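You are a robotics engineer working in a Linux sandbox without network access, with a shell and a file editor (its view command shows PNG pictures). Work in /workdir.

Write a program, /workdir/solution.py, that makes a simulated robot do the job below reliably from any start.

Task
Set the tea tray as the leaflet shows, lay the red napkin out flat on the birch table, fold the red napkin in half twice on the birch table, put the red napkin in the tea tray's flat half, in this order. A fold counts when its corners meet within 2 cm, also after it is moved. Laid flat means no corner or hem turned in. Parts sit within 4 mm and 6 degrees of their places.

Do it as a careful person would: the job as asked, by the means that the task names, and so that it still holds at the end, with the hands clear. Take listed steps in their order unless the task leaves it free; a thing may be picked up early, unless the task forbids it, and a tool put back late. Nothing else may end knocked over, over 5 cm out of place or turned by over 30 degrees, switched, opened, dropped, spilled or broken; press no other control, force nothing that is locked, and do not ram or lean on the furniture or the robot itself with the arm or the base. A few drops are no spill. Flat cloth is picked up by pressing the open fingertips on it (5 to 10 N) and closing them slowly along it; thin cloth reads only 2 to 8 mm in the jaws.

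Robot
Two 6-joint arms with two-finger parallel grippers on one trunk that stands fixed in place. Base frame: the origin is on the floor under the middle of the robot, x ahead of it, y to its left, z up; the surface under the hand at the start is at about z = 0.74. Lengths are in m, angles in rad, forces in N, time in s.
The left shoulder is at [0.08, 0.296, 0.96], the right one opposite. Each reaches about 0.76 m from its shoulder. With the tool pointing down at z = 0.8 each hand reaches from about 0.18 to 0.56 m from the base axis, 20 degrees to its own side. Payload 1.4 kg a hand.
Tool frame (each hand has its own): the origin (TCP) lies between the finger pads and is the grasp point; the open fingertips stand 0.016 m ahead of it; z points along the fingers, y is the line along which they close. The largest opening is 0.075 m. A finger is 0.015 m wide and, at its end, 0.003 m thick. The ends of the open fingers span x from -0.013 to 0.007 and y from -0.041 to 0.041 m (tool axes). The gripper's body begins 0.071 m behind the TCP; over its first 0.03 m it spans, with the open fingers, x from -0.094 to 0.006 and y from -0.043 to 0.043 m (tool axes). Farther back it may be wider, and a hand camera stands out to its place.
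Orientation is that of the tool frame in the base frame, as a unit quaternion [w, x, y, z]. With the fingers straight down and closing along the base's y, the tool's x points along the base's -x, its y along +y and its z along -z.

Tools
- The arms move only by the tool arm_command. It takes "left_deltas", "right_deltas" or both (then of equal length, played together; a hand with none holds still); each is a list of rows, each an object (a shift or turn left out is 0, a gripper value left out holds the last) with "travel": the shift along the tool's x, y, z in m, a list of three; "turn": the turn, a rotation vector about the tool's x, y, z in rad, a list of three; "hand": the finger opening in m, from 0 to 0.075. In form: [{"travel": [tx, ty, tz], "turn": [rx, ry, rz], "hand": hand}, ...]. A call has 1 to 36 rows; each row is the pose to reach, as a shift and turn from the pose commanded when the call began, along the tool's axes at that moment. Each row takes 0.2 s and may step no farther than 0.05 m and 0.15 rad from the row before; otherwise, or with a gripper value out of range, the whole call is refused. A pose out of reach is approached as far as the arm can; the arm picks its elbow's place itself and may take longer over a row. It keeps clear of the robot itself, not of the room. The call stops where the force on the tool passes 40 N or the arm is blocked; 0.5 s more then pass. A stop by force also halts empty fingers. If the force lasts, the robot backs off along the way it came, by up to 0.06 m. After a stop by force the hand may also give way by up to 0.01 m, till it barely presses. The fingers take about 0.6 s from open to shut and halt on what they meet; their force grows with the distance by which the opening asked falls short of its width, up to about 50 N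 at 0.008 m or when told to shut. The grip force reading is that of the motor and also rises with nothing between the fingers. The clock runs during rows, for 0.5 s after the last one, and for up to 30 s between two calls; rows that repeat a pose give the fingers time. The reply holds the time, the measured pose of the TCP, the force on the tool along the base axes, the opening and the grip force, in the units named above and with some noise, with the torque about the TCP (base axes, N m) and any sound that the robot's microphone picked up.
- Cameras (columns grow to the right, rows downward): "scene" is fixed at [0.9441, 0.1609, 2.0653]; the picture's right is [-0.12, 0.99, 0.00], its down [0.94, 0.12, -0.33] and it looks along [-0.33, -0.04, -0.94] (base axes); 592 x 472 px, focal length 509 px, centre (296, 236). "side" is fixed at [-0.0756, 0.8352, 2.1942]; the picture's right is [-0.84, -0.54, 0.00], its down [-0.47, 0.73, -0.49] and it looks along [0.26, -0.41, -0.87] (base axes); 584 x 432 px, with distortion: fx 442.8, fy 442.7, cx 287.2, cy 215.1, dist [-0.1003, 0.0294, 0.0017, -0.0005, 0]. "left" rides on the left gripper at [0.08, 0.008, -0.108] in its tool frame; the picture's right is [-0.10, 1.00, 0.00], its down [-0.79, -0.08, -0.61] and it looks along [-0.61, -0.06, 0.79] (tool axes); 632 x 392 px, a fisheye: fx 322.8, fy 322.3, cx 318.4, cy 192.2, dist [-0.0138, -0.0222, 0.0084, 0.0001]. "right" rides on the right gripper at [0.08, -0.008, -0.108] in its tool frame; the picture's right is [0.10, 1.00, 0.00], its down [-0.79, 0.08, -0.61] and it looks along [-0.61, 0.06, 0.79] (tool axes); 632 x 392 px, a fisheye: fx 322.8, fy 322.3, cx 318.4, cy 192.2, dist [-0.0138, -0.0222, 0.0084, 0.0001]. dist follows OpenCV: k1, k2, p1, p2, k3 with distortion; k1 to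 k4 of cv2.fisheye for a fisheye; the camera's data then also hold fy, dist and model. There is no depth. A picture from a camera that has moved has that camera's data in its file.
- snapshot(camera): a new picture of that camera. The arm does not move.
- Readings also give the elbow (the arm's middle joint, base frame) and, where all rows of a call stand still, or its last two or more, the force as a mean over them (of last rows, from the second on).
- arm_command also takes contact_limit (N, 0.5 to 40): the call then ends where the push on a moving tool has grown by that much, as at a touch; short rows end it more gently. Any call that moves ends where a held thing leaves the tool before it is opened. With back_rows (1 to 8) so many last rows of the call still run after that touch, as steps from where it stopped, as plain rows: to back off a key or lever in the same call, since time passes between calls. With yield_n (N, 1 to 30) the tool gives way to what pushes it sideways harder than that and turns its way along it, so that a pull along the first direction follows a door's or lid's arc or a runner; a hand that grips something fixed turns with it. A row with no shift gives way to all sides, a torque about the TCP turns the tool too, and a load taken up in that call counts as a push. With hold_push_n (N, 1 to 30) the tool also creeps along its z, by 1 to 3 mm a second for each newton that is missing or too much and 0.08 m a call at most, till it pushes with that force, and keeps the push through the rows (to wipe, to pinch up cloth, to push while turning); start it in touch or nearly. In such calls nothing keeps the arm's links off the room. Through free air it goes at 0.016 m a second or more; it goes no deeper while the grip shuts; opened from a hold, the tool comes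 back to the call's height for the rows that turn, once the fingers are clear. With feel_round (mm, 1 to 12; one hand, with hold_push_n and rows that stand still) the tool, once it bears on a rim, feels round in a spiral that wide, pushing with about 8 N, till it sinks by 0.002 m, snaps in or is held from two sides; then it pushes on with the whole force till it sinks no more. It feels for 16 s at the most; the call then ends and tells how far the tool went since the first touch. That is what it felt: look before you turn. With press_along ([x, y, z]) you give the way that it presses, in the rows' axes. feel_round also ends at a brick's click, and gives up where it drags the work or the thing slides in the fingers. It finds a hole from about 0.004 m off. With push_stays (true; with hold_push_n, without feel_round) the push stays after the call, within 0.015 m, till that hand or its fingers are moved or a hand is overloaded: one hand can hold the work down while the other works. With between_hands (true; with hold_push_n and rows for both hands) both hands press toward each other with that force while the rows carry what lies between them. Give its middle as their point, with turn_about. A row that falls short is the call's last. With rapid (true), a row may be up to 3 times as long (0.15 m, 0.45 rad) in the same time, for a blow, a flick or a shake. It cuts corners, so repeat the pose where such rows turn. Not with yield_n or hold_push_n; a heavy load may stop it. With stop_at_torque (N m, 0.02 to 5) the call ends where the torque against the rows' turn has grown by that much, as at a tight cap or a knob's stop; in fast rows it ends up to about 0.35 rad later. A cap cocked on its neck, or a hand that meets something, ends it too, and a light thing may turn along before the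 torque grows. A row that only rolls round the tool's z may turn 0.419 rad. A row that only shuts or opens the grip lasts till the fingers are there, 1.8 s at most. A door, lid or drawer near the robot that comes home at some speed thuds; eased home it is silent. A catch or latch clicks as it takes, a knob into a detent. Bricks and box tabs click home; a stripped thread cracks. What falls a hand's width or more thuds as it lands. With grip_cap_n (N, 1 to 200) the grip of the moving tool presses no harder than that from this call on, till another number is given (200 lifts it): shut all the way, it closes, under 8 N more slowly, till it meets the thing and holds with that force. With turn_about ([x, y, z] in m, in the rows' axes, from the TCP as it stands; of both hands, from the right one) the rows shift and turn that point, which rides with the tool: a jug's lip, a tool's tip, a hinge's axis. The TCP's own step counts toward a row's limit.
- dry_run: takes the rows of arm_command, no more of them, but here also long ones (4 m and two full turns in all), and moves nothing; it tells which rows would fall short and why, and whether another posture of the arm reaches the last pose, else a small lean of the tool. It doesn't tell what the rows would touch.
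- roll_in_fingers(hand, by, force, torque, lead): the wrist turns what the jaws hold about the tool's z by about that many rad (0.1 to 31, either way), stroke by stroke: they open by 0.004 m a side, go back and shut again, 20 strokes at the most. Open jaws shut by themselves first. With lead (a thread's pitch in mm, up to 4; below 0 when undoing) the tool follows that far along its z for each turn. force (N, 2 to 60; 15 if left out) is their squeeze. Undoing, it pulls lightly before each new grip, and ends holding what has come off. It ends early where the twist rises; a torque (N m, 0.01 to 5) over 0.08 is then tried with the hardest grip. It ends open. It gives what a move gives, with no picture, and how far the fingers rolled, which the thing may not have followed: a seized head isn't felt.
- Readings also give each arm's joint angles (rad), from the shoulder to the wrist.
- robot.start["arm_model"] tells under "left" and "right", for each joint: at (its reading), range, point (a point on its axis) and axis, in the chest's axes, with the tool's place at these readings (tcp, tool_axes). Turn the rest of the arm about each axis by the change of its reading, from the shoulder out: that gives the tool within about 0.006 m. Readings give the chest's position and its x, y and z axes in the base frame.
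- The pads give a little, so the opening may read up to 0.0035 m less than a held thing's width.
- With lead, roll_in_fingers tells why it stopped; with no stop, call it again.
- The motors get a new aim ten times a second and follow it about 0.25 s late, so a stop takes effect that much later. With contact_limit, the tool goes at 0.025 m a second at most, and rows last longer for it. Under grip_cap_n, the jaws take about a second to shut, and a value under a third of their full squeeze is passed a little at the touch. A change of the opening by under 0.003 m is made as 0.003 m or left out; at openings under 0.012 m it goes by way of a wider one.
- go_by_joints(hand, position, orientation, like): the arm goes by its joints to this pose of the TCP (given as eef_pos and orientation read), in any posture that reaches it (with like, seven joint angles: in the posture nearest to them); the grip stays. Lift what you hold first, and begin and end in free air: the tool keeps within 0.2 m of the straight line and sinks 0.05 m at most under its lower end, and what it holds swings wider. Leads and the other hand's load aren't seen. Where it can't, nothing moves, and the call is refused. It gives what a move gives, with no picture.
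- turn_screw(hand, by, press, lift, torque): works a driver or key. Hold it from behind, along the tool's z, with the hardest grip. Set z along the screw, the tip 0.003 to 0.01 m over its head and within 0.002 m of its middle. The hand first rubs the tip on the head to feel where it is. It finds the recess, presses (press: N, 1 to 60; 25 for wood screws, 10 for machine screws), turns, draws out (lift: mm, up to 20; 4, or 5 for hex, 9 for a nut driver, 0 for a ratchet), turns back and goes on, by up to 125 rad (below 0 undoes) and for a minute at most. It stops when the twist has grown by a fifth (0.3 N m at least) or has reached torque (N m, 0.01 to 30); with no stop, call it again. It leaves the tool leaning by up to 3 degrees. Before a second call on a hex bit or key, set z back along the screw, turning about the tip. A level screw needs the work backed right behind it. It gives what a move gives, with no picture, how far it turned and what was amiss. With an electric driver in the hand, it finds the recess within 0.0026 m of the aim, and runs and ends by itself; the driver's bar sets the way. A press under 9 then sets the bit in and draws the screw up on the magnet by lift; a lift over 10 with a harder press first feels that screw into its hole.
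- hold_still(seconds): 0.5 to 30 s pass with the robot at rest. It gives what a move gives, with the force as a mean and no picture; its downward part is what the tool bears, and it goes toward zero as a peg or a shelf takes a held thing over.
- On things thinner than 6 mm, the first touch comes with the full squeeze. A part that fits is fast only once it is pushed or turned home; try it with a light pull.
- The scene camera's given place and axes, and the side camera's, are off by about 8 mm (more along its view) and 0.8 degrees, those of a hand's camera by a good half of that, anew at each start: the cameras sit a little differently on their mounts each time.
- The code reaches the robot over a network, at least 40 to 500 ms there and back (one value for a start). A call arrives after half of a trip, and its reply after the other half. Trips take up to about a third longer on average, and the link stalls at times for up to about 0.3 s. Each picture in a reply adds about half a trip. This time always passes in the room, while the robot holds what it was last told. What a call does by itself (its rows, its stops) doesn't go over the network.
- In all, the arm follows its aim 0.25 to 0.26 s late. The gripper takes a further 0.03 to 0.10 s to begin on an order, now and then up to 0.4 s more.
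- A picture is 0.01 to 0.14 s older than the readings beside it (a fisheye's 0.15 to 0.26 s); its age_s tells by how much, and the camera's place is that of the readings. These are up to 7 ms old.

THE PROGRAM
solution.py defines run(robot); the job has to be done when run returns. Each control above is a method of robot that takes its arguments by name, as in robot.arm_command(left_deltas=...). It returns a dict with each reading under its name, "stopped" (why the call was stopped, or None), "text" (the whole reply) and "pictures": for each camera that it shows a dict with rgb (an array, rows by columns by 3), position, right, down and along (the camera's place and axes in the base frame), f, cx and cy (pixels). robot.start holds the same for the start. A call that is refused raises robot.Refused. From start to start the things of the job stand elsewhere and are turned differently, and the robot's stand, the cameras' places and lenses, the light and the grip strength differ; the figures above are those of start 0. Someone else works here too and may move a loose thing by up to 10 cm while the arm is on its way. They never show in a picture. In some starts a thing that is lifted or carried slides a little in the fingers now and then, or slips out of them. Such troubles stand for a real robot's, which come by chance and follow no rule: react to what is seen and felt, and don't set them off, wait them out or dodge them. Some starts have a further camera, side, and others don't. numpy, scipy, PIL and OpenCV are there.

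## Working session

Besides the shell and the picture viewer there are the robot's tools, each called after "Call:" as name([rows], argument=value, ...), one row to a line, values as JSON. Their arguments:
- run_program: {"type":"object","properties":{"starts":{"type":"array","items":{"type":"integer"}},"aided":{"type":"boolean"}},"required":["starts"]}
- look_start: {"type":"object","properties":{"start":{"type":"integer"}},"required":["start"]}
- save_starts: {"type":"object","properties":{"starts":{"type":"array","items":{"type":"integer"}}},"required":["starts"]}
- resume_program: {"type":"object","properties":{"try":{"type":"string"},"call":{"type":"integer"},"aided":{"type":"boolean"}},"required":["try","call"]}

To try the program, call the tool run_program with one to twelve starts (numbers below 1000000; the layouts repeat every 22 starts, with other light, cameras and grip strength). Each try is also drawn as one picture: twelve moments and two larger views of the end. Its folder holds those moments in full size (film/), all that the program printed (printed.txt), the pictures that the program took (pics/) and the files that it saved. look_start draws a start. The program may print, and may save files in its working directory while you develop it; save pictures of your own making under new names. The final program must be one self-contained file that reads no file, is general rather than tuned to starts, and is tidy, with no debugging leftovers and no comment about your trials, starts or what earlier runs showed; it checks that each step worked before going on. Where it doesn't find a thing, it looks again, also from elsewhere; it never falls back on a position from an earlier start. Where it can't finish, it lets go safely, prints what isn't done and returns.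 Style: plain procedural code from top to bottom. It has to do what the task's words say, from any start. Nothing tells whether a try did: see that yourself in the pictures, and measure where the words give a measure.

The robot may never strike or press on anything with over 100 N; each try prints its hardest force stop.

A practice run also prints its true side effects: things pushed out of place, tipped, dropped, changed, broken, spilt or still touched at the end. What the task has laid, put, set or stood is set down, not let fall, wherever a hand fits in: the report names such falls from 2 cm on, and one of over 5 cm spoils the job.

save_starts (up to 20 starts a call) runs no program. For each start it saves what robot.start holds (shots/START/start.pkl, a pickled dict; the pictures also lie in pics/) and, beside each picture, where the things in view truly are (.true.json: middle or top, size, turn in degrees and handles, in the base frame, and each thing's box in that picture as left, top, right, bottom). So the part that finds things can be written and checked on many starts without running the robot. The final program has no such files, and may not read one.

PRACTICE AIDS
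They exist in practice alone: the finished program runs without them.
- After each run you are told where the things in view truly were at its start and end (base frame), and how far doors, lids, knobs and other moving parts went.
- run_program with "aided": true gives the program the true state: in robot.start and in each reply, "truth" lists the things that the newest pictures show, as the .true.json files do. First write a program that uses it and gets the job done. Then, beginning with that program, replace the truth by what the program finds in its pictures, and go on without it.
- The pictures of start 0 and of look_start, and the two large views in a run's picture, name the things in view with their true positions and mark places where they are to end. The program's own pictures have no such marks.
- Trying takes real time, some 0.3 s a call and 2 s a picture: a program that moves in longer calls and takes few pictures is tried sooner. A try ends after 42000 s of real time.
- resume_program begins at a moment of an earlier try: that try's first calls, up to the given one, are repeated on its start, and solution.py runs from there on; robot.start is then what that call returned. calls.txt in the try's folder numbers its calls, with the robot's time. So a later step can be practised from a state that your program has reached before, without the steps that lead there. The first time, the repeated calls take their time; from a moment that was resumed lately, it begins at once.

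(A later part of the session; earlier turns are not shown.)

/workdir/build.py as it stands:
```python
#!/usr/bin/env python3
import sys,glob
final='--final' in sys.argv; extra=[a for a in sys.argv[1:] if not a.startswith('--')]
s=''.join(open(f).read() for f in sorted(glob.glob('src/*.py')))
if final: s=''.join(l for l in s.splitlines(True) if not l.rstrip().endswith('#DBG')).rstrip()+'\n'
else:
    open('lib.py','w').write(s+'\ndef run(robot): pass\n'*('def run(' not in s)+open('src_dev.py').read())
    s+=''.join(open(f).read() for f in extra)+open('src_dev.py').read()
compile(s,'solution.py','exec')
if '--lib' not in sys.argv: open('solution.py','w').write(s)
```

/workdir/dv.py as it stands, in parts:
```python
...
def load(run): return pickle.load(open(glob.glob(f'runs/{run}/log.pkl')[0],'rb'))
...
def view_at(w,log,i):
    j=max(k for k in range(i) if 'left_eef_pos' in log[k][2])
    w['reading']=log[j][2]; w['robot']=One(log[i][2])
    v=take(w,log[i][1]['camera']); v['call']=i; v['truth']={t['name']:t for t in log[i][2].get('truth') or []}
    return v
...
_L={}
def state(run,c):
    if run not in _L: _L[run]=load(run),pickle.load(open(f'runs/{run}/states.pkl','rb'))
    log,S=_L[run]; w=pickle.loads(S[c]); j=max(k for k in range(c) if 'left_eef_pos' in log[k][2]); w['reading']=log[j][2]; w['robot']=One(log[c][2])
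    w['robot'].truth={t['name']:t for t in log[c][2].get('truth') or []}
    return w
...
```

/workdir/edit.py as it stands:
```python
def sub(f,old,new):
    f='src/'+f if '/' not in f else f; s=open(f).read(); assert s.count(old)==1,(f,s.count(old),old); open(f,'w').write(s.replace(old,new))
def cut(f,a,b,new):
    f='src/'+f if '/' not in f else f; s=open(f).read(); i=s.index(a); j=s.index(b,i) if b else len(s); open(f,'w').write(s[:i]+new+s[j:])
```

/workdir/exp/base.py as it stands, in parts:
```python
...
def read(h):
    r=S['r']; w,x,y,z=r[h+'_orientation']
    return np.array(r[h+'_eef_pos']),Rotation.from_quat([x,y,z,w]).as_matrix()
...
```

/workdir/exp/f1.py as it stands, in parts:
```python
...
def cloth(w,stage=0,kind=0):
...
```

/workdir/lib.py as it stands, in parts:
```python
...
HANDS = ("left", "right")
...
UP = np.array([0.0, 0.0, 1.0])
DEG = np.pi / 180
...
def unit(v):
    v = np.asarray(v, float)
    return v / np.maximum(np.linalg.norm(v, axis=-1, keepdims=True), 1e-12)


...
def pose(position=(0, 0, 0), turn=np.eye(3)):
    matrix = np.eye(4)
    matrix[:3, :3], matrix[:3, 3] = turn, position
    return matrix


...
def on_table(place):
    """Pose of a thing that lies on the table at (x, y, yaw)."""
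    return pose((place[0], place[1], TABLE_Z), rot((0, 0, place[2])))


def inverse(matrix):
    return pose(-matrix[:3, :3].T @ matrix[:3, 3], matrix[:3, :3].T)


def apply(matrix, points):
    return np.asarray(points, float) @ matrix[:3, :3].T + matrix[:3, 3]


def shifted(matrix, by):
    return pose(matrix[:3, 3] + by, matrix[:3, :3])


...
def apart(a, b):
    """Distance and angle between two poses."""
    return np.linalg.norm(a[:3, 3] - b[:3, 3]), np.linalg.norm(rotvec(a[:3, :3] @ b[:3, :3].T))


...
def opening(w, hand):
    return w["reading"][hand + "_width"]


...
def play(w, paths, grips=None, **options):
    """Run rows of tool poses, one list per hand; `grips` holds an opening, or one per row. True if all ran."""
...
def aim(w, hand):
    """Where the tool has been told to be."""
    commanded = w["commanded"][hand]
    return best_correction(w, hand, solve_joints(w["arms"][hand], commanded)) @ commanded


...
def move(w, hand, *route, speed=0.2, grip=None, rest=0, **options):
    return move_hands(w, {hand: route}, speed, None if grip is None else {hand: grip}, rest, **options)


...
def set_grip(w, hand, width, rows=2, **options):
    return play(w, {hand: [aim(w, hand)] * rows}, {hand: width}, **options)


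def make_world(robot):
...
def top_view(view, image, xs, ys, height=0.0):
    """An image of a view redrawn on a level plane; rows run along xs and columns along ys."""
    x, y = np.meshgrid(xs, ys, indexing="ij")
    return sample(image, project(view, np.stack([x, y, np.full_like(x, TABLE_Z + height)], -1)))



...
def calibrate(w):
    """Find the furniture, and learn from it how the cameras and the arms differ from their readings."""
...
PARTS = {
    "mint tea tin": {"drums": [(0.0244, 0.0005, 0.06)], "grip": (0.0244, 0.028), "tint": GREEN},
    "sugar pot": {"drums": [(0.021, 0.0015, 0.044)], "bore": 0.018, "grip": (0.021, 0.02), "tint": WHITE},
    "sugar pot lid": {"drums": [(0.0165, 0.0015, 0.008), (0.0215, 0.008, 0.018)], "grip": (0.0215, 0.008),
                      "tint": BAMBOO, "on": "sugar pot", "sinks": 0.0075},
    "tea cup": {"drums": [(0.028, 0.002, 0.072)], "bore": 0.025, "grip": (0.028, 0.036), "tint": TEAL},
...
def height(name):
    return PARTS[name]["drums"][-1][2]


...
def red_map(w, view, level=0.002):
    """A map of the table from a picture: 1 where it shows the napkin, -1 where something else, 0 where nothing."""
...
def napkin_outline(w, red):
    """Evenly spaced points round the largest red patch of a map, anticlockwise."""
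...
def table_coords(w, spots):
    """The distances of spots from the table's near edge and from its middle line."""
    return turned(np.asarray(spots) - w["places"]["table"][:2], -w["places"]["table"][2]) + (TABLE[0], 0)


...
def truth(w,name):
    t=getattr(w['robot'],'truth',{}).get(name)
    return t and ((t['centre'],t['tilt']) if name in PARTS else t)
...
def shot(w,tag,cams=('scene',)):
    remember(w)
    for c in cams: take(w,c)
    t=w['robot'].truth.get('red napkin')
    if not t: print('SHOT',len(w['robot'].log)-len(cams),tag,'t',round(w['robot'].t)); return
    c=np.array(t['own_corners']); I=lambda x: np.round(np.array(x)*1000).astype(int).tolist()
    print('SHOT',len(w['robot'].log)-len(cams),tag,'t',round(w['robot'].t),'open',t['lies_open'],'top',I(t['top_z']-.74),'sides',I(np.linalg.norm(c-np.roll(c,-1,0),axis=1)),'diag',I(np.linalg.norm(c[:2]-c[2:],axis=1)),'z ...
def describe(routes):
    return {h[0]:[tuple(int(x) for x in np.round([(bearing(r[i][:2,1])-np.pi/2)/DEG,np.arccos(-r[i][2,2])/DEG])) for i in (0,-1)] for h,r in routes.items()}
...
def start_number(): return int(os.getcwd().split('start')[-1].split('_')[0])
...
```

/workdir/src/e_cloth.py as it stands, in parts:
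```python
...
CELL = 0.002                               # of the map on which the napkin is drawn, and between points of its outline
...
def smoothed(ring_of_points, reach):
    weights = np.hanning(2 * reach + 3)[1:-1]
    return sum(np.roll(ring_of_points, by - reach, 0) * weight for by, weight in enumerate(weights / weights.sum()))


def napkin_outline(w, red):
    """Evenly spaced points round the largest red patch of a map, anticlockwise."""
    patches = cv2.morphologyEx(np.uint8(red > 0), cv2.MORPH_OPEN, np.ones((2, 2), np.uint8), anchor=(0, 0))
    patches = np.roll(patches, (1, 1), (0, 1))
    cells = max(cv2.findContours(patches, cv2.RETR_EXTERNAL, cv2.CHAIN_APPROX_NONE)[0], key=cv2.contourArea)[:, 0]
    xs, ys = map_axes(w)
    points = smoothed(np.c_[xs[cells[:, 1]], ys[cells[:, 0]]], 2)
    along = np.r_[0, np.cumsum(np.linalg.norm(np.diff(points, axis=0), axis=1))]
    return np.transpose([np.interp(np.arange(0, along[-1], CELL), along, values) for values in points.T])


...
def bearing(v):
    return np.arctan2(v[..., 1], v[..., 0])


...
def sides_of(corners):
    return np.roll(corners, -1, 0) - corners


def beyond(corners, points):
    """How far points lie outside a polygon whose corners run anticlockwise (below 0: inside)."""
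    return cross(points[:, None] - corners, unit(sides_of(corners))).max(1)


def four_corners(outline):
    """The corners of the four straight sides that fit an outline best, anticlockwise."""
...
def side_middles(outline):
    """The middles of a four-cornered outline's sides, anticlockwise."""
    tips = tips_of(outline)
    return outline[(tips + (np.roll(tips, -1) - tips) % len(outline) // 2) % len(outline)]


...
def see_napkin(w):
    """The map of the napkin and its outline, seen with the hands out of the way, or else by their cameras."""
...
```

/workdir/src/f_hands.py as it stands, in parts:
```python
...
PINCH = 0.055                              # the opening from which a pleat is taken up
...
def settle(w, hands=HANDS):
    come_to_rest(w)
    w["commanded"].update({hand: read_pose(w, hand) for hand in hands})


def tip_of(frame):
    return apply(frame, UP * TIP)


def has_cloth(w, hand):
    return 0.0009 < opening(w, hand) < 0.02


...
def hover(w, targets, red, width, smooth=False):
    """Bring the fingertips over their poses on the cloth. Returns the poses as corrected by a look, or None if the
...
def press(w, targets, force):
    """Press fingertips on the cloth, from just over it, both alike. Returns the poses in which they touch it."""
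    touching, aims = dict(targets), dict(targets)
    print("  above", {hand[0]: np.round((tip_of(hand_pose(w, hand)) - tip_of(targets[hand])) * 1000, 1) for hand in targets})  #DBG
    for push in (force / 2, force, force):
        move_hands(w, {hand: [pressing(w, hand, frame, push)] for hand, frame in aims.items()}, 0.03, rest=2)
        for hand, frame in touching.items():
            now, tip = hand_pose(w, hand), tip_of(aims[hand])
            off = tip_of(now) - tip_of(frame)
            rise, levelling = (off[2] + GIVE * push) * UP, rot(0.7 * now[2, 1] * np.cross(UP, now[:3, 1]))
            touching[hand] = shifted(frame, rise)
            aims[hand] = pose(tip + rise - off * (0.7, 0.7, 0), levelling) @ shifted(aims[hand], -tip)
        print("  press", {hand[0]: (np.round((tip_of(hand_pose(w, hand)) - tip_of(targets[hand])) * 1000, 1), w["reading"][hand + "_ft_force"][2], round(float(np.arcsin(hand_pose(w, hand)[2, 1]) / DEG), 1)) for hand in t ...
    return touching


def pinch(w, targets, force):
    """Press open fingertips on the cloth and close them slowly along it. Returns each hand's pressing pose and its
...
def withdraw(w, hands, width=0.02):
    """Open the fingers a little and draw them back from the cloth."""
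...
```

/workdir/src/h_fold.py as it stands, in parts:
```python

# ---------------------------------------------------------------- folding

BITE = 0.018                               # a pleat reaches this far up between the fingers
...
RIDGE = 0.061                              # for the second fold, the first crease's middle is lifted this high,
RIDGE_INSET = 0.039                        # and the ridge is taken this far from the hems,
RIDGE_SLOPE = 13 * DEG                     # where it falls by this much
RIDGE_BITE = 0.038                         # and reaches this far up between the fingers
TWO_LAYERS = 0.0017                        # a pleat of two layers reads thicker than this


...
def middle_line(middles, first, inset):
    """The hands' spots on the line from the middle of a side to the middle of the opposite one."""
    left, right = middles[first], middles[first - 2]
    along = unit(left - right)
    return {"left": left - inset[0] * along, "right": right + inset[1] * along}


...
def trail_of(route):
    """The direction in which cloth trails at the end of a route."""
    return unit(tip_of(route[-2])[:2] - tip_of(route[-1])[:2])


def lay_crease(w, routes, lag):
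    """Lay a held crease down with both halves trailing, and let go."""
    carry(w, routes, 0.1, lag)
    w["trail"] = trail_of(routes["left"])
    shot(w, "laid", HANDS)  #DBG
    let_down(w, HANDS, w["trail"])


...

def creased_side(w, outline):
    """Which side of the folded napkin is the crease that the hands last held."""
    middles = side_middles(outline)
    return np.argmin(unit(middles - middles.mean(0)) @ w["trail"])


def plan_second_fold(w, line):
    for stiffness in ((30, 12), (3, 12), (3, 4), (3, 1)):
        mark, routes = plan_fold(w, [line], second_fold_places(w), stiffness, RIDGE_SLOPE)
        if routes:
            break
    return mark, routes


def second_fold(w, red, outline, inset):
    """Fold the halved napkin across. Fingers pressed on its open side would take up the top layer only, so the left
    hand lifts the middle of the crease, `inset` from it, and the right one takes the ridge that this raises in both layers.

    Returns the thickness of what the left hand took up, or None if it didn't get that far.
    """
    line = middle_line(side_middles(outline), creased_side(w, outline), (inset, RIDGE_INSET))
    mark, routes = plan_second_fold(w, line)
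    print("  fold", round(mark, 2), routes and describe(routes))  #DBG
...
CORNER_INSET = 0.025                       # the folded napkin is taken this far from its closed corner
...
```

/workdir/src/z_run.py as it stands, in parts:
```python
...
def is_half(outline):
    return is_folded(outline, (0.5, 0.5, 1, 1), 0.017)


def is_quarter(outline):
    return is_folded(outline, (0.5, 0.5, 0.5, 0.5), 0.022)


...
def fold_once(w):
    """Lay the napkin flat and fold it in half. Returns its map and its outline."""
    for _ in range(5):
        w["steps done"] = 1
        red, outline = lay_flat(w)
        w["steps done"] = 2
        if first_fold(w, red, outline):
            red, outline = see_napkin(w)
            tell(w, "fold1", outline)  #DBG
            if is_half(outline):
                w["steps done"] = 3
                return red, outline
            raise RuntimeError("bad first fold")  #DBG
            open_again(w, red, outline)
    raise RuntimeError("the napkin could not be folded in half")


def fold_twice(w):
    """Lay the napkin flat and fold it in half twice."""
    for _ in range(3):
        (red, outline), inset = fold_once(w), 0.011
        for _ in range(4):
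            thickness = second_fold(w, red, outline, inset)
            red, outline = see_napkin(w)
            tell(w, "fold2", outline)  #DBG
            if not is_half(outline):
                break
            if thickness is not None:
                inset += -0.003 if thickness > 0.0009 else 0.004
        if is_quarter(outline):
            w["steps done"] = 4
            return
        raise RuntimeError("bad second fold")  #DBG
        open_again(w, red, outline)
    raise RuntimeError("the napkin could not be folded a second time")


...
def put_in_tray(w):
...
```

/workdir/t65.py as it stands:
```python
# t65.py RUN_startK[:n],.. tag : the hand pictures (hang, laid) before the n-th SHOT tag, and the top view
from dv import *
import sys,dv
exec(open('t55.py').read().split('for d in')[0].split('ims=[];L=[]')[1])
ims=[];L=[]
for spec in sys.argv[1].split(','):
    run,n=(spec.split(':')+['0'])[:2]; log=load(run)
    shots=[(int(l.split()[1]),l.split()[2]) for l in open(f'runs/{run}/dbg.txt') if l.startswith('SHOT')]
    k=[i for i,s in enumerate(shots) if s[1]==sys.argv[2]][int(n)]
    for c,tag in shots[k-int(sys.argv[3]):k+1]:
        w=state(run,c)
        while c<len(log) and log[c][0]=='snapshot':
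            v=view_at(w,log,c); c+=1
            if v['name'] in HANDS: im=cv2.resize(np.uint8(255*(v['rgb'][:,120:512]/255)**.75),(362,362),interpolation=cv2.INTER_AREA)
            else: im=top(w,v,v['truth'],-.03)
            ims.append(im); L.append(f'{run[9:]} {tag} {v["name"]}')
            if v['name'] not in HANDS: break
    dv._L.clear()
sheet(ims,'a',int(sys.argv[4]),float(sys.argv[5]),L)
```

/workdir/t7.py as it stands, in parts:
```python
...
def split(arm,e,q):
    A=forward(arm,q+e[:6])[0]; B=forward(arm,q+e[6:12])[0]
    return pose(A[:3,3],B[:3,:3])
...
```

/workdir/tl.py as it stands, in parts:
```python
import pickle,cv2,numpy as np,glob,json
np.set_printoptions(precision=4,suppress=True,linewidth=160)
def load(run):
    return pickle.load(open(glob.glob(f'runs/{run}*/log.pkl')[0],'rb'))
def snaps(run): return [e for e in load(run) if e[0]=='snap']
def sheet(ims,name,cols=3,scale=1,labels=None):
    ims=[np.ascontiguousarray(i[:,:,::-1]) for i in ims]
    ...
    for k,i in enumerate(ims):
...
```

View /workdir/v/a.png

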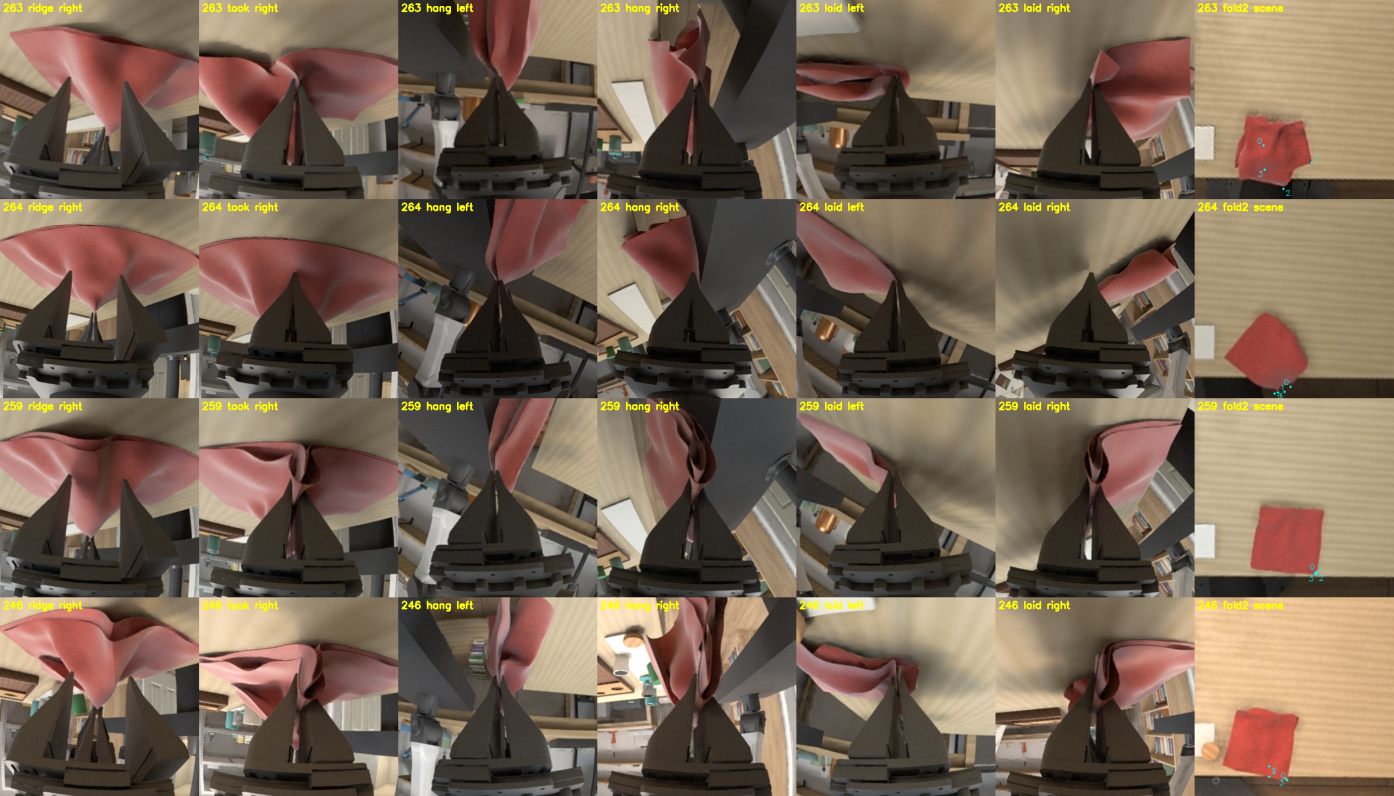

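```bash
cd /workdir && cat > t79.py <<'E'
import sys,glob,re
for r in sys.argv[1].split(','):
  for d in sorted(glob.glob(f'runs/{r}_start*')):
    L=open(d+'/dbg.txt').read().split('\n')
    for i,l in enumerate(L):
        if l.startswith('  pinch') and "'r'" not in l and any(x.startswith('FOLD1') for x in L[:i]) and 'to tray' not in ' '.join(L[i-14:i]):
            N=lambda s:[float(x) for x in re.findall(r'-?\d+\.?\d*',s)]
            P=[N(x) for x in L[:i] if x.startswith('  press')][-3:]; q=N(l)
            nx=[x for x in L[i:i+4] if x.startswith('SHOT')]
            print(d[14:],' '.join(f'z{p[2]:4.1f} F{p[3]:4.1f}' for p in P),'xy',P[-1][:2],'tilt',P[-1][4],'| w',round(q[0]*1e4),q[1:],nx and nx[0].split('open')[1].split('diag')[0][5:])
E
python3 t79.py 112,113
```

```text
242 z 0.3 F 7.4 z-0.5 F11.5 z-0.2 F 9.8 xy [2.6, -2.2] tilt 0.2 | w 20 [2.7, -2.8, -1.0]  top 75 sides [284, 13, 293, 1] 
243 z-0.9 F 8.8 z-2.2 F15.3 z-1.8 F13.4 xy [2.0, -1.5] tilt 0.0 | w 23 [3.2, -4.9, -1.3]  top 78 sides [280, 20, 286, 14] 
244 z 0.3 F 8.7 z-0.3 F10.0 z-0.0 F 9.3 xy [2.4, -2.8] tilt 0.2 | w 22 [2.4, -4.3, -1.0]  top 76 sides [287, 9, 289, 2] 
245 z 0.0 F 7.7 z-0.8 F12.0 z-0.4 F 8.9 xy [1.6, -2.1] tilt 0.3 | w 19 [2.1, -2.9, -1.1]  top 77 sides [284, 13, 292, 3] 
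246 z-1.1 F 7.1 z-2.4 F12.2 z-2.4 F13.0 xy [0.2, -0.7] tilt 0.1 | w 16 [3.9, -4.6, -0.9]  top 24 sides [316, 5, 312, 4] 
246 z-0.8 F 7.5 z-2.1 F13.5 z-2.1 F12.8 xy [0.4, -0.4] tilt 0.1 | w 81 [3.2, -4.0, -0.9]  top 80 sides [284, 12, 271, 3] 
248 z-2.1 F 5.9 z-3.6 F12.0 z-3.4 F13.0 xy [2.2, -1.6] tilt 0.1 | w 20 [4.1, -3.9, -1.1]  top 78 sides [271, 12, 277, 7] 
250 z-0.7 F 7.7 z-1.4 F11.6 z-1.2 F11.1 xy [1.9, -1.8] tilt 0.2 | w 22 [2.6, -2.9, -0.6]  top 77 sides [286, 6, 291, 3] 
252 z-0.2 F 8.8 z-0.3 F10.8 z 0.0 F 7.1 xy [1.6, -0.7] tilt 0.2 | w 19 [2.0, -0.9, -1.1]  top 79 sides [287, 11, 299, 3] 
254 z-2.0 F 7.1 z-3.2 F12.8 z-3.0 F10.4 xy [2.0, -3.0] tilt 0.1 | w 22 [3.4, -3.8, -1.1]  top 78 sides [284, 9, 291, 7] 
256 z-2.7 F 5.8 z-4.4 F12.0 z-4.4 F12.9 xy [1.4, -1.3] tilt 0.1 | w 21 [5.2, -3.8, -0.8]  top 76 sides [284, 10, 288, 4] 
258 z-0.6 F 7.8 z-1.4 F12.5 z-1.2 F 9.4 xy [1.7, -1.5] tilt 0.1 | w 22 [2.3, -2.8, -1.0]  top 81 sides [280, 6, 284, 2] 
247 z-0.2 F 9.2 z-0.8 F11.7 z-1.0 F10.7 xy [2.1, -1.7] tilt 0.3 | w 23 [4.2, -2.0, -0.9]  top 75 sides [283, 8, 287, 5] 
251 z 0.8 F 8.5 z-0.1 F11.1 z-0.2 F10.9 xy [1.9, -0.9] tilt 0.1 | w 20 [2.6, -3.3, -0.8]  top 75 sides [282, 9, 286, 2] 
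257 z-0.2 F 9.6 z-0.8 F12.9 z-0.7 F10.5 xy [1.7, -1.6] tilt 0.4 | w 22 [3.2, -1.3, -1.2]  top 79 sides [283, 8, 286, 5] 
259 z 0.7 F 9.2 z 0.1 F10.0 z 0.5 F 8.2 xy [2.3, -3.9] tilt 0.3 | w 20 [1.2, -4.7, -0.7]  top 75 sides [288, 5, 293, 1] 
260 z 1.3 F 9.0 z 0.9 F 9.8 z 1.4 F 8.5 xy [1.5, -2.3] tilt 0.0 | w 21 [0.8, -2.8, -1.1]  top 73 sides [284, 13, 289, 14] 
262 z-0.1 F 6.7 z-1.1 F10.3 z-1.0 F 9.8 xy [1.7, -1.9] tilt -0.0 | w 23 [2.4, -3.0, -1.2]  top 76 sides [290, 5, 296, 3] 
263 z-1.2 F 6.9 z-2.5 F11.3 z-2.3 F11.1 xy [0.9, -1.6] tilt 0.1 | w 21 [2.9, -2.7, -0.8]  top 80 sides [290, 8, 296, 5] 
264 z-0.4 F10.0 z-0.6 F 9.8 z 0.2 F 6.1 xy [2.7, -1.7] tilt 0.3 | w 18 [2.3, -2.0, -1.7]  top 70 sides [304, 10, 312, 2] 
277 z-0.7 F 7.2 z-1.5 F12.3 z-1.4 F10.3 xy [1.5, -1.4] tilt 0.1 | w 21 [3.3, -2.5, -0.7]  top 77 sides [284, 11, 288, 4] 
```

```bash
cd /workdir && python3 t55.py 112_start246 fold1,fold2 3 1.2; grep -A26 "^FOLD1" runs/112_start246/dbg.txt | cut -c1-170
```

```text
FOLD1 10:317 20:315 21:5 30:1 31:315 32:314 [152. 315. 151. 315.] 12 0.495
CHECKPOINT fold1_332 call 332 t 626.0
  fold 0.34 {'l': [(-62, 30), (-90, 31)], 'r': [(-242, 40), (90, 41)]}
  look 337 [  0.     0.     0.59 110.  ] [-1.3 -0.   2.  -0.6  0.9  2.2  0.   0.   0.   0.   0. ]
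  cloth shift left [ 2. -0.] 0.97 0.93
  look 338 [  0.93 248.     0.6  103.  ] [-2.1  0.4  5.7  3.  -2.2  6.7 -0.5  0.6 -3.3  0.   0. ]
  cloth shift right [ 12. -20.] 0.99 0.84
  above {'l': array([-1.2,  0.1,  9.9])}
  press {'l': (array([-2.4,  0.6, -1.1]), 7.1, -0.0)}
  press {'l': (array([ 0.2, -0.8, -2.4]), 12.2, 0.1)}
  press {'l': (array([ 0.2, -0.7, -2.4]), 13.0, 0.1)}
  pinch {'l': (0.0016, array([ 3.9, -4.6, -0.9]))}
  !! 363 679.6 ['right hand out of reach, approached as far as the arm can: row 3 (row 3: joint 4 at its end (1 is at the shoulder); short by 0.008 m and 0.0 rad)']
SHOT 368 fold2 t 690 open 0.47 top 24 sides [316, 5, 312, 4] diag [316, 312] z [1, 1, 1, 2] w [749, 749]
FOLD2 10:316 20:315 21:4 30:3 31:312 32:311 [165. 316. 124. 290.] 36 0.454
CHECKPOINT fold2_368 call 368 t 689.5
  fold 0.27 {'l': [(-62, 30), (-90, 31)], 'r': [(-242, 40), (90, 41)]}
  look 373 [  0.     0.     0.57 103.  ] [ 0.1 -0.1  1.1 -0.7  3.3  1.8  0.   0.   0.   0.   0. ]
  cloth shift left [-0. -2.] 0.89 0.87
  look 374 [  0.95 254.     0.54 103.  ] [-1.5 -0.3  5.3  2.  -3.9  7.1 -0.3  0.4 -1.8  0.   0. ]
  cloth shift right [-2. -0.] 0.92 0.81
  above {'l': array([0.6, 1.7, 9.5])}
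  press {'l': (array([-0.7,  0.1, -0.8]), 7.5, 0.1)}
  press {'l': (array([ 0.2, -0.7, -2.1]), 13.5, 0.1)}
  press {'l': (array([ 0.4, -0.4, -2.1]), 12.8, 0.1)}
  pinch {'l': (0.0081, array([ 3.2, -4. , -0.9]))}
SHOT 395 ridge t 741 open 0.38 top 80 sides [284, 12, 271, 3] diag [274, 281] z [1, 1, 3, 2] w [23, 450]
```

View /workdir/v/a.png

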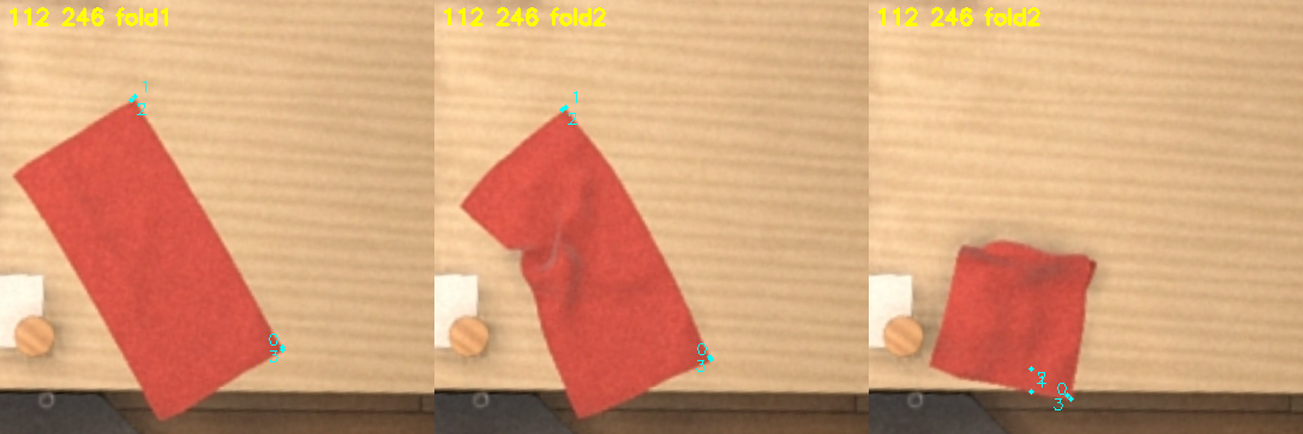

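```bash
cd /workdir && python3 t65.py 113_start277,113_start260,113_start251,112_start256 tray 3 8 0.7 2>&1 | tail -3
```

```text
(no output)
```

View /workdir/v/a.png

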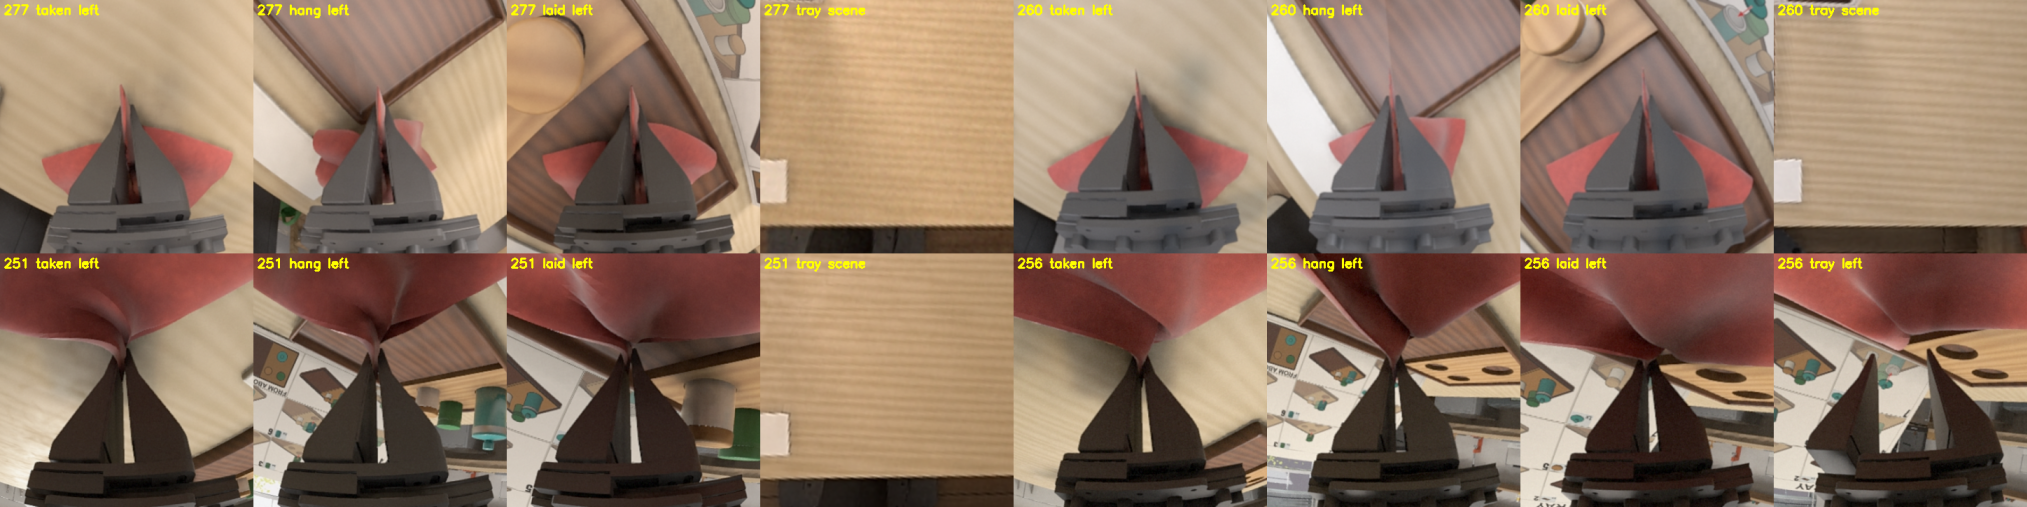

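```bash
cd /workdir && cat > t80.py <<'E'
# t80.py RUN,.. cols scale: close top views after fold 2 and in the tray
from dv import *
import sys,dv
ims=[];L=[]
for d in sum([sorted(glob.glob(f'runs/{r}*')) for r in sys.argv[1].split(',')],[]):
    run=d[5:]; log=load(run); S=[(int(l.split()[1]),l.split()[2]) for l in open(d+'/dbg.txt') if l.startswith('SHOT') and 'sides' in l]
    for tag in (sys.argv[4].split(',') if len(sys.argv)>4 else ('fold2','tray')):
        cs=[c for c,t in S if t==tag]
        if not cs: continue
        c=cs[-1]; w=state(run,c); v=view_at(w,log,c); T=v['truth']; tb=w['places']['table']
        if v['name'] in HANDS: continue
        p=apply(on_table(tb)@inverse(on_table(np.r_[T['birch table']['top'][:2],0])),T['red napkin']['own_corners'])
        m=napkin_outline(w,red_map(w,v)).mean(0); res=.001; xs=m[0]+np.arange(.125,-.125,-res); ys=m[1]+np.arange(.125,-.125,-res)
        im=np.clip(top_view(v,v['rgb'],xs,ys,.004),0,255); im=np.uint8(255*(im/255)**.8).copy()
        for i,q in enumerate(p): cv2.circle(im,(int((ys[0]-q[1])/res),int((xs[0]-q[0])/res)),2,[(0,0,255),(255,255,0),(0,255,255),(0,255,0)][i],-1)
        ims.append(im); L.append(f'{run[9:]} {tag} {cdist(p,p).max()*1000:.0f}')
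    dv._L.clear()
sheet(ims,'a',int(sys.argv[2]),float(sys.argv[3]),L)
E
python3 t80.py 113_start247,113_start251,113_start257,113_start259,113_start260,113_start262,113_start277 6 1
```

```text
(no output)
```

View /workdir/v/a.png

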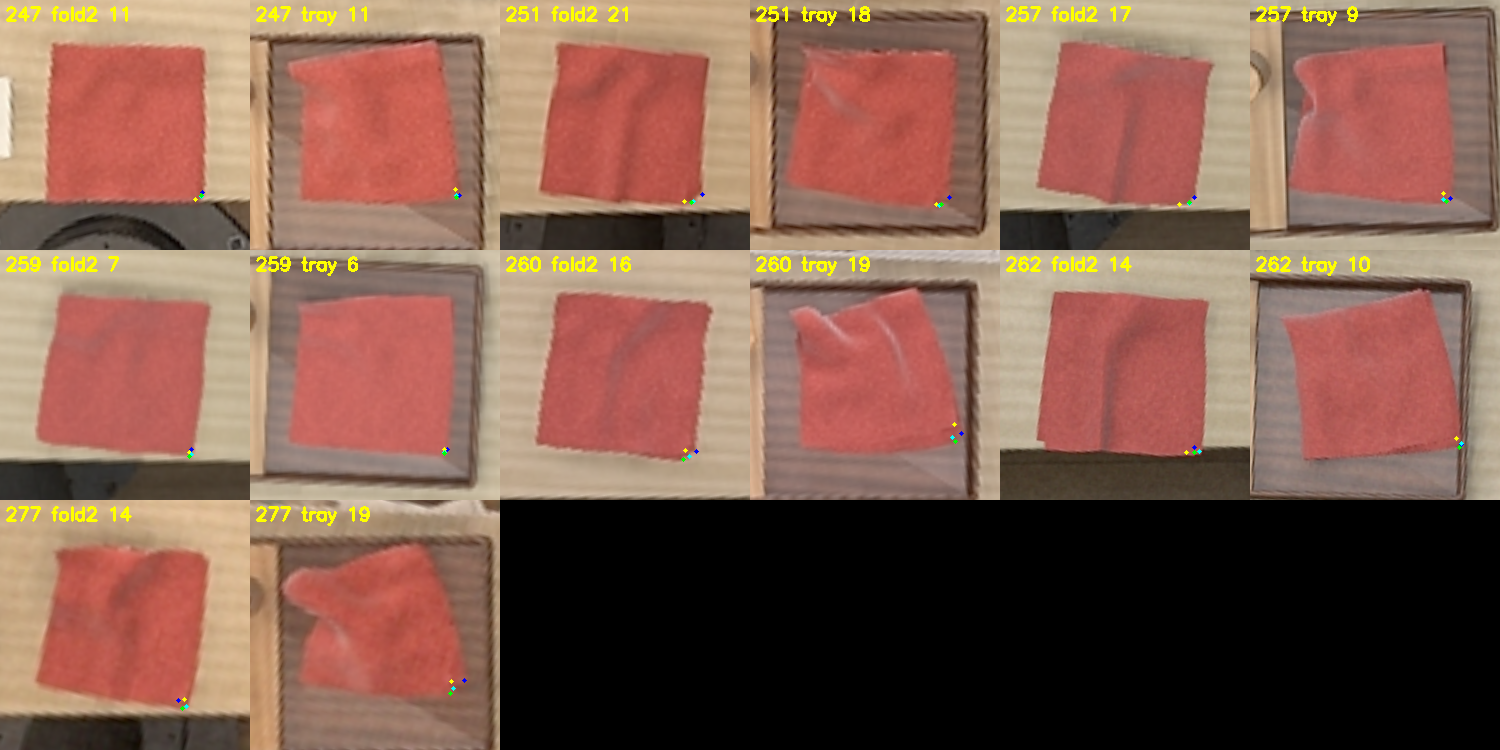

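```bash
cd /workdir && python3 - <<'E'
from edit import *
sub('f_hands.py','for push in (force / 2, force, force):','for push in np.multiply(force, (0.5, 0.8, 1.1)):')
cut('h_fold.py','def second_fold(w','# ------------------------------------------------','''def regrip(w, hand, by):
    """Loosen the fingers round a standing pleat, move them along it and shut them again."""
    set_grip(w, hand, 0.014)
    move(w, hand, shifted(aim(w, hand), by), speed=0.03, rest=1)
    for _ in range(2):
        set_grip(w, hand, 0, 1)
    print("  regrip", opening(w, hand))  #DBG


def take_ridge(w, left, right):
    """Lift the crease with the left hand and close the right one on the ridge; if it doesn't hold both layers, draw the
    ridge up farther and try again. `left` and `right` are the hands' poses on the flat cloth."""
    along = unit(tip_of(right) - tip_of(left))
    for drag in (0, 0.012, 0.024):
        move(w, "left", shifted(left, (RIDGE + drag / 3) * UP + (0.008 - drag) * along), speed=0.05, rest=2)
        shot(w, "ridge", ["right"])  #DBG
        ridge = shifted(right, 0.007 * UP - (0.008 + drag) * along)
        move(w, "right", shifted(ridge, 0.03 * UP + 0.01 * along), shifted(ridge, 0.004 * UP), speed=0.05)
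        settle(w, ["right"])
        move(w, "right", ridge, speed=0.03, rest=2)
        for width in (0.022, 0.01, 0, 0):
            play(w, {"right": [ridge]}, {"right": width})
        shot(w, "took", ["right"])  #DBG
        if opening(w, "right") > WHOLE_RIDGE or drag > 0.02:
            return
        set_grip(w, "right", RIDGE_OPENING, 4)
        move(w, "right", shifted(ridge, 0.04 * UP + 0.02 * along), speed=0.05)


def second_fold(w, red, outline, inset):
    """Fold the halved napkin across. Fingers pressed on its open side would take up the top layer only, so the left
    hand lifts the middle of the crease, `inset` from it, and the right one takes the ridge that this raises in both layers.

    True if the left hand closed on nothing.
    """
    line = middle_line(side_middles(outline), creased_side(w, outline), (inset, RIDGE_INSET))
    mark, routes = plan_second_fold(w, line)
    print("  fold", round(mark, 2), routes and describe(routes))  #DBG
    targets = routes and hover(w, {hand: route[0] for hand, route in routes.items()}, red, PINCH, True)
    if not targets:
        return False
    left, right = (targets[hand] for hand in HANDS)
    along = unit(tip_of(right) - tip_of(left))
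    move(w, "right", shifted(right, 0.06 * UP + 0.03 * along), speed=0.08, grip=RIDGE_OPENING)
    pinch(w, {"left": left}, 9)
    for _ in range(2):
        if has_cloth(w, "left") and opening(w, "left") < TWO_LAYERS:
            regrip(w, "left", -0.007 * along - 0.001 * UP)
            left = shifted(left, -0.007 * along)
    if not has_cloth(w, "left"):
        withdraw(w, HANDS)
        return True
    take_ridge(w, left, right)
    spare = np.linalg.norm(tip_of(right) - tip_of(left)) - np.linalg.norm(line["right"] - line["left"])
    spare += np.linalg.norm(line["right"] - line["left"]) - np.linalg.norm(tip_of(targets["right"]) - tip_of(targets["left"]))
    hangs = [-UP] * (len(routes["right"]) - 2) + [np.r_[trail_of(routes["left"]), 0]] * 2
    routes["right"] = [shifted(frame, (RIDGE_BITE - BITE) * way + (spare + SPREAD) * unit(tip_of(frame) - tip_of(other)))
                       for frame, other, way in zip(routes["right"], routes["left"], hangs)]
    lay_crease(w, routes, 0)
    return False


''')
sub('h_fold.py','''    spare = np.linalg.norm(tip_of(right) - tip_of(left)) - np.linalg.norm(line["right"] - line["left"])
    spare += np.linalg.norm(line["right"] - line["left"]) - np.linalg.norm(tip_of(targets["right"]) - tip_of(targets["left"]))
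''','''    spare = apart(left, targets["left"])[0]
''')
sub('h_fold.py','''TWO_LAYERS = 0.0017                        # a pleat of two layers reads thicker than this
''','''RIDGE_OPENING = 0.045
TWO_LAYERS = 0.0017                        # a pleat of two layers reads thicker than this,
WHOLE_RIDGE = 0.0023                       # and so does their ridge
SPREAD = 0.006
''')
sub('z_run.py','''            thickness = second_fold(w, red, outline, inset)
''','''            inset += 0.004 * second_fold(w, red, outline, inset)
''')
sub('z_run.py','''            if thickness is not None:
                inset += -0.003 if thickness > 0.0009 else 0.004
''','')
sub('e_cloth.py','''    points = smoothed(np.c_[xs[cells[:, 1]], ys[cells[:, 0]]], 2)
    along = np.r_[0, np.cumsum(np.linalg.norm(np.diff(points, axis=0), axis=1))]
    return np.transpose([np.interp(np.arange(0, along[-1], CELL), along, values) for values in points.T])
''','''    return evenly_spaced(smoothed(np.c_[xs[cells[:, 1]], ys[cells[:, 0]]], 2))
''')
sub('e_cloth.py','def napkin_outline(w, red):','''def evenly_spaced(points):
    along = np.r_[0, np.cumsum(np.linalg.norm(np.diff(points, axis=0), axis=1))]
    return np.transpose([np.interp(np.arange(0, along[-1], CELL), along, values) for values in points.T])


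def napkin_outline(w, red):''')
sub('h_fold.py','def creased_side(w, outline):','''def see_folded(w):
    """The map of the folded napkin and its outline, with a corner that hangs over the table's near edge filled in."""
    red, outline = see_napkin(w)
    seen = outline[table_coords(w, outline)[:, 0] > 0.006]
    if len(outline) / 2 < len(seen) < len(outline):
        whole = evenly_spaced(four_corners(seen)[[0, 1, 2, 3, 0]])
        points = np.vstack([seen, whole[table_coords(w, whole)[:, 0] <= 0.006]])
        outline = evenly_spaced(points[np.argsort(bearing(points - points.mean(0)))])
    return red, outline


def creased_side(w, outline):''')
s=open('src/z_run.py').read().replace('see_napkin(w)','see_folded(w)'); open('src/z_run.py','w').write(s)
E
cat > exp/p2.py <<'E'
def begin(robot):
    w=make_world(robot); views=calibrate(w)
    for n in PARTS:
        t=robot.truth.get(n)
        if t: w['parts'][n]=pose(np.array(t['centre'])-UP*height(n)/2+np.r_[w['places']['table'][:2]-robot.truth['birch table']['top'][:2],0])
    return w
def run(robot):
    global RIDGE_SLOPE,CORNER_INSET
    n=start_number(); RIDGE_SLOPE=(13,22)[n%2]*DEG; CORNER_INSET=(.013,.017,.021)[n%3]; print('RESULT variant',n%2,CORNER_INSET)
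    w=begin(robot)
    fold_twice(w)
    put_in_tray(w)
E
./build.py exp/p2.py && cat > t81.py <<'E'
from dv import *
import dv,lib
for run,tag in (('113_start253','fold1'),('112_start246','fold1'),('113_start277','fold1'),('113_start264','fold2'),('113_start247','fold2'),('113_start262','fold2')):
    log=load(run); c=[int(l.split()[1]) for l in open(f'runs/{run}/dbg.txt') if l.startswith('SHOT') and l.split()[2]==tag][0]
    w=state(run,c); v=view_at(w,log,c); red=red_map(w,v); o=napkin_outline(w,red); lib.see_napkin=lambda w:(red,o)
    _,p=see_folded(w)
    for q in (o,p):
        k=four_corners(q); print(run,np.round(np.linalg.norm(sides_of(k),axis=1)*1000),round(np.abs(beyond(k,q)).max()*1000),np.round(np.linalg.norm(side_middles(q)-(k+sides_of(k)/2),axis=1)*1000),is_half(q),is_quarter(q))
    dv._L.clear()
E
python3 t81.py
```

```text
113_start253 [151. 315. 156. 318.] 31 [27.  1.  0. 13.] False False
113_start253 [150. 314. 156. 320.] 4 [3. 1. 0. 0.] True False
112_start246 [153. 315. 151. 316.] 12 [7. 2. 3. 9.] True False
112_start246 [152. 316. 151. 313.] 4 [2. 2. 3. 1.] True False
113_start277 [151. 312. 154. 314.] 12 [8. 1. 1. 2.] True False
113_start277 [151. 312. 154. 314.] 5 [4. 1. 1. 1.] True False
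113_start264 [129. 183. 169. 126.] 17 [10.  6. 10. 13.] False False
113_start264 [123. 165. 167. 176.] 16 [ 1.  7. 10.  1.] False True
113_start247 [158. 155. 152. 159.] 4 [2. 1. 1. 2.] False True
113_start247 [145. 151. 148. 159.] 2 [ 2.  1.  1. 78.] False True
113_start262 [157. 152. 161. 167.] 7 [1. 2. 2. 5.] False True
113_start262 [145. 152. 151. 167.] 2 [3. 2. 0. 0.] False True
```

```bash
cd /workdir && python3 - <<'E'
from edit import *
cut('h_fold.py','    seen = outline[table_coords','def creased_side','''    seen = outline[table_coords(w, outline)[:, 0] > 0.006]
    whole = evenly_spaced(four_corners(seen)[[0, 1, 2, 3, 0]])
    ahead = table_coords(w, whole)[:, 0]
    if ahead.min() < -0.008:
        points = np.vstack([seen, whole[ahead <= 0.006]])
        outline = evenly_spaced(points[np.argsort(bearing(points - points.mean(0)))])
    return red, outline


''')
E
./build.py exp/p2.py && python3 t81.py && cp -r src src_bak15
```

```text
113_start253 [151. 315. 156. 318.] 31 [27.  1.  0. 13.] False False
113_start253 [150. 314. 156. 320.] 4 [3. 1. 0. 0.] True False
112_start246 [153. 315. 151. 316.] 12 [7. 2. 3. 9.] True False
112_start246 [152. 316. 151. 313.] 4 [2. 2. 3. 1.] True False
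113_start277 [151. 312. 154. 314.] 12 [8. 1. 1. 2.] True False
113_start277 [151. 312. 154. 314.] 12 [8. 1. 1. 2.] True False
113_start264 [129. 183. 169. 126.] 17 [10.  6. 10. 13.] False False
113_start264 [123. 165. 167. 176.] 16 [ 1.  7. 10.  1.] False True
113_start247 [158. 155. 152. 159.] 4 [2. 1. 1. 2.] False True
113_start247 [158. 155. 152. 159.] 4 [2. 1. 1. 2.] False True
113_start262 [157. 152. 161. 167.] 7 [1. 2. 2. 5.] False True
113_start262 [157. 152. 161. 167.] 7 [1. 2. 2. 5.] False True
```

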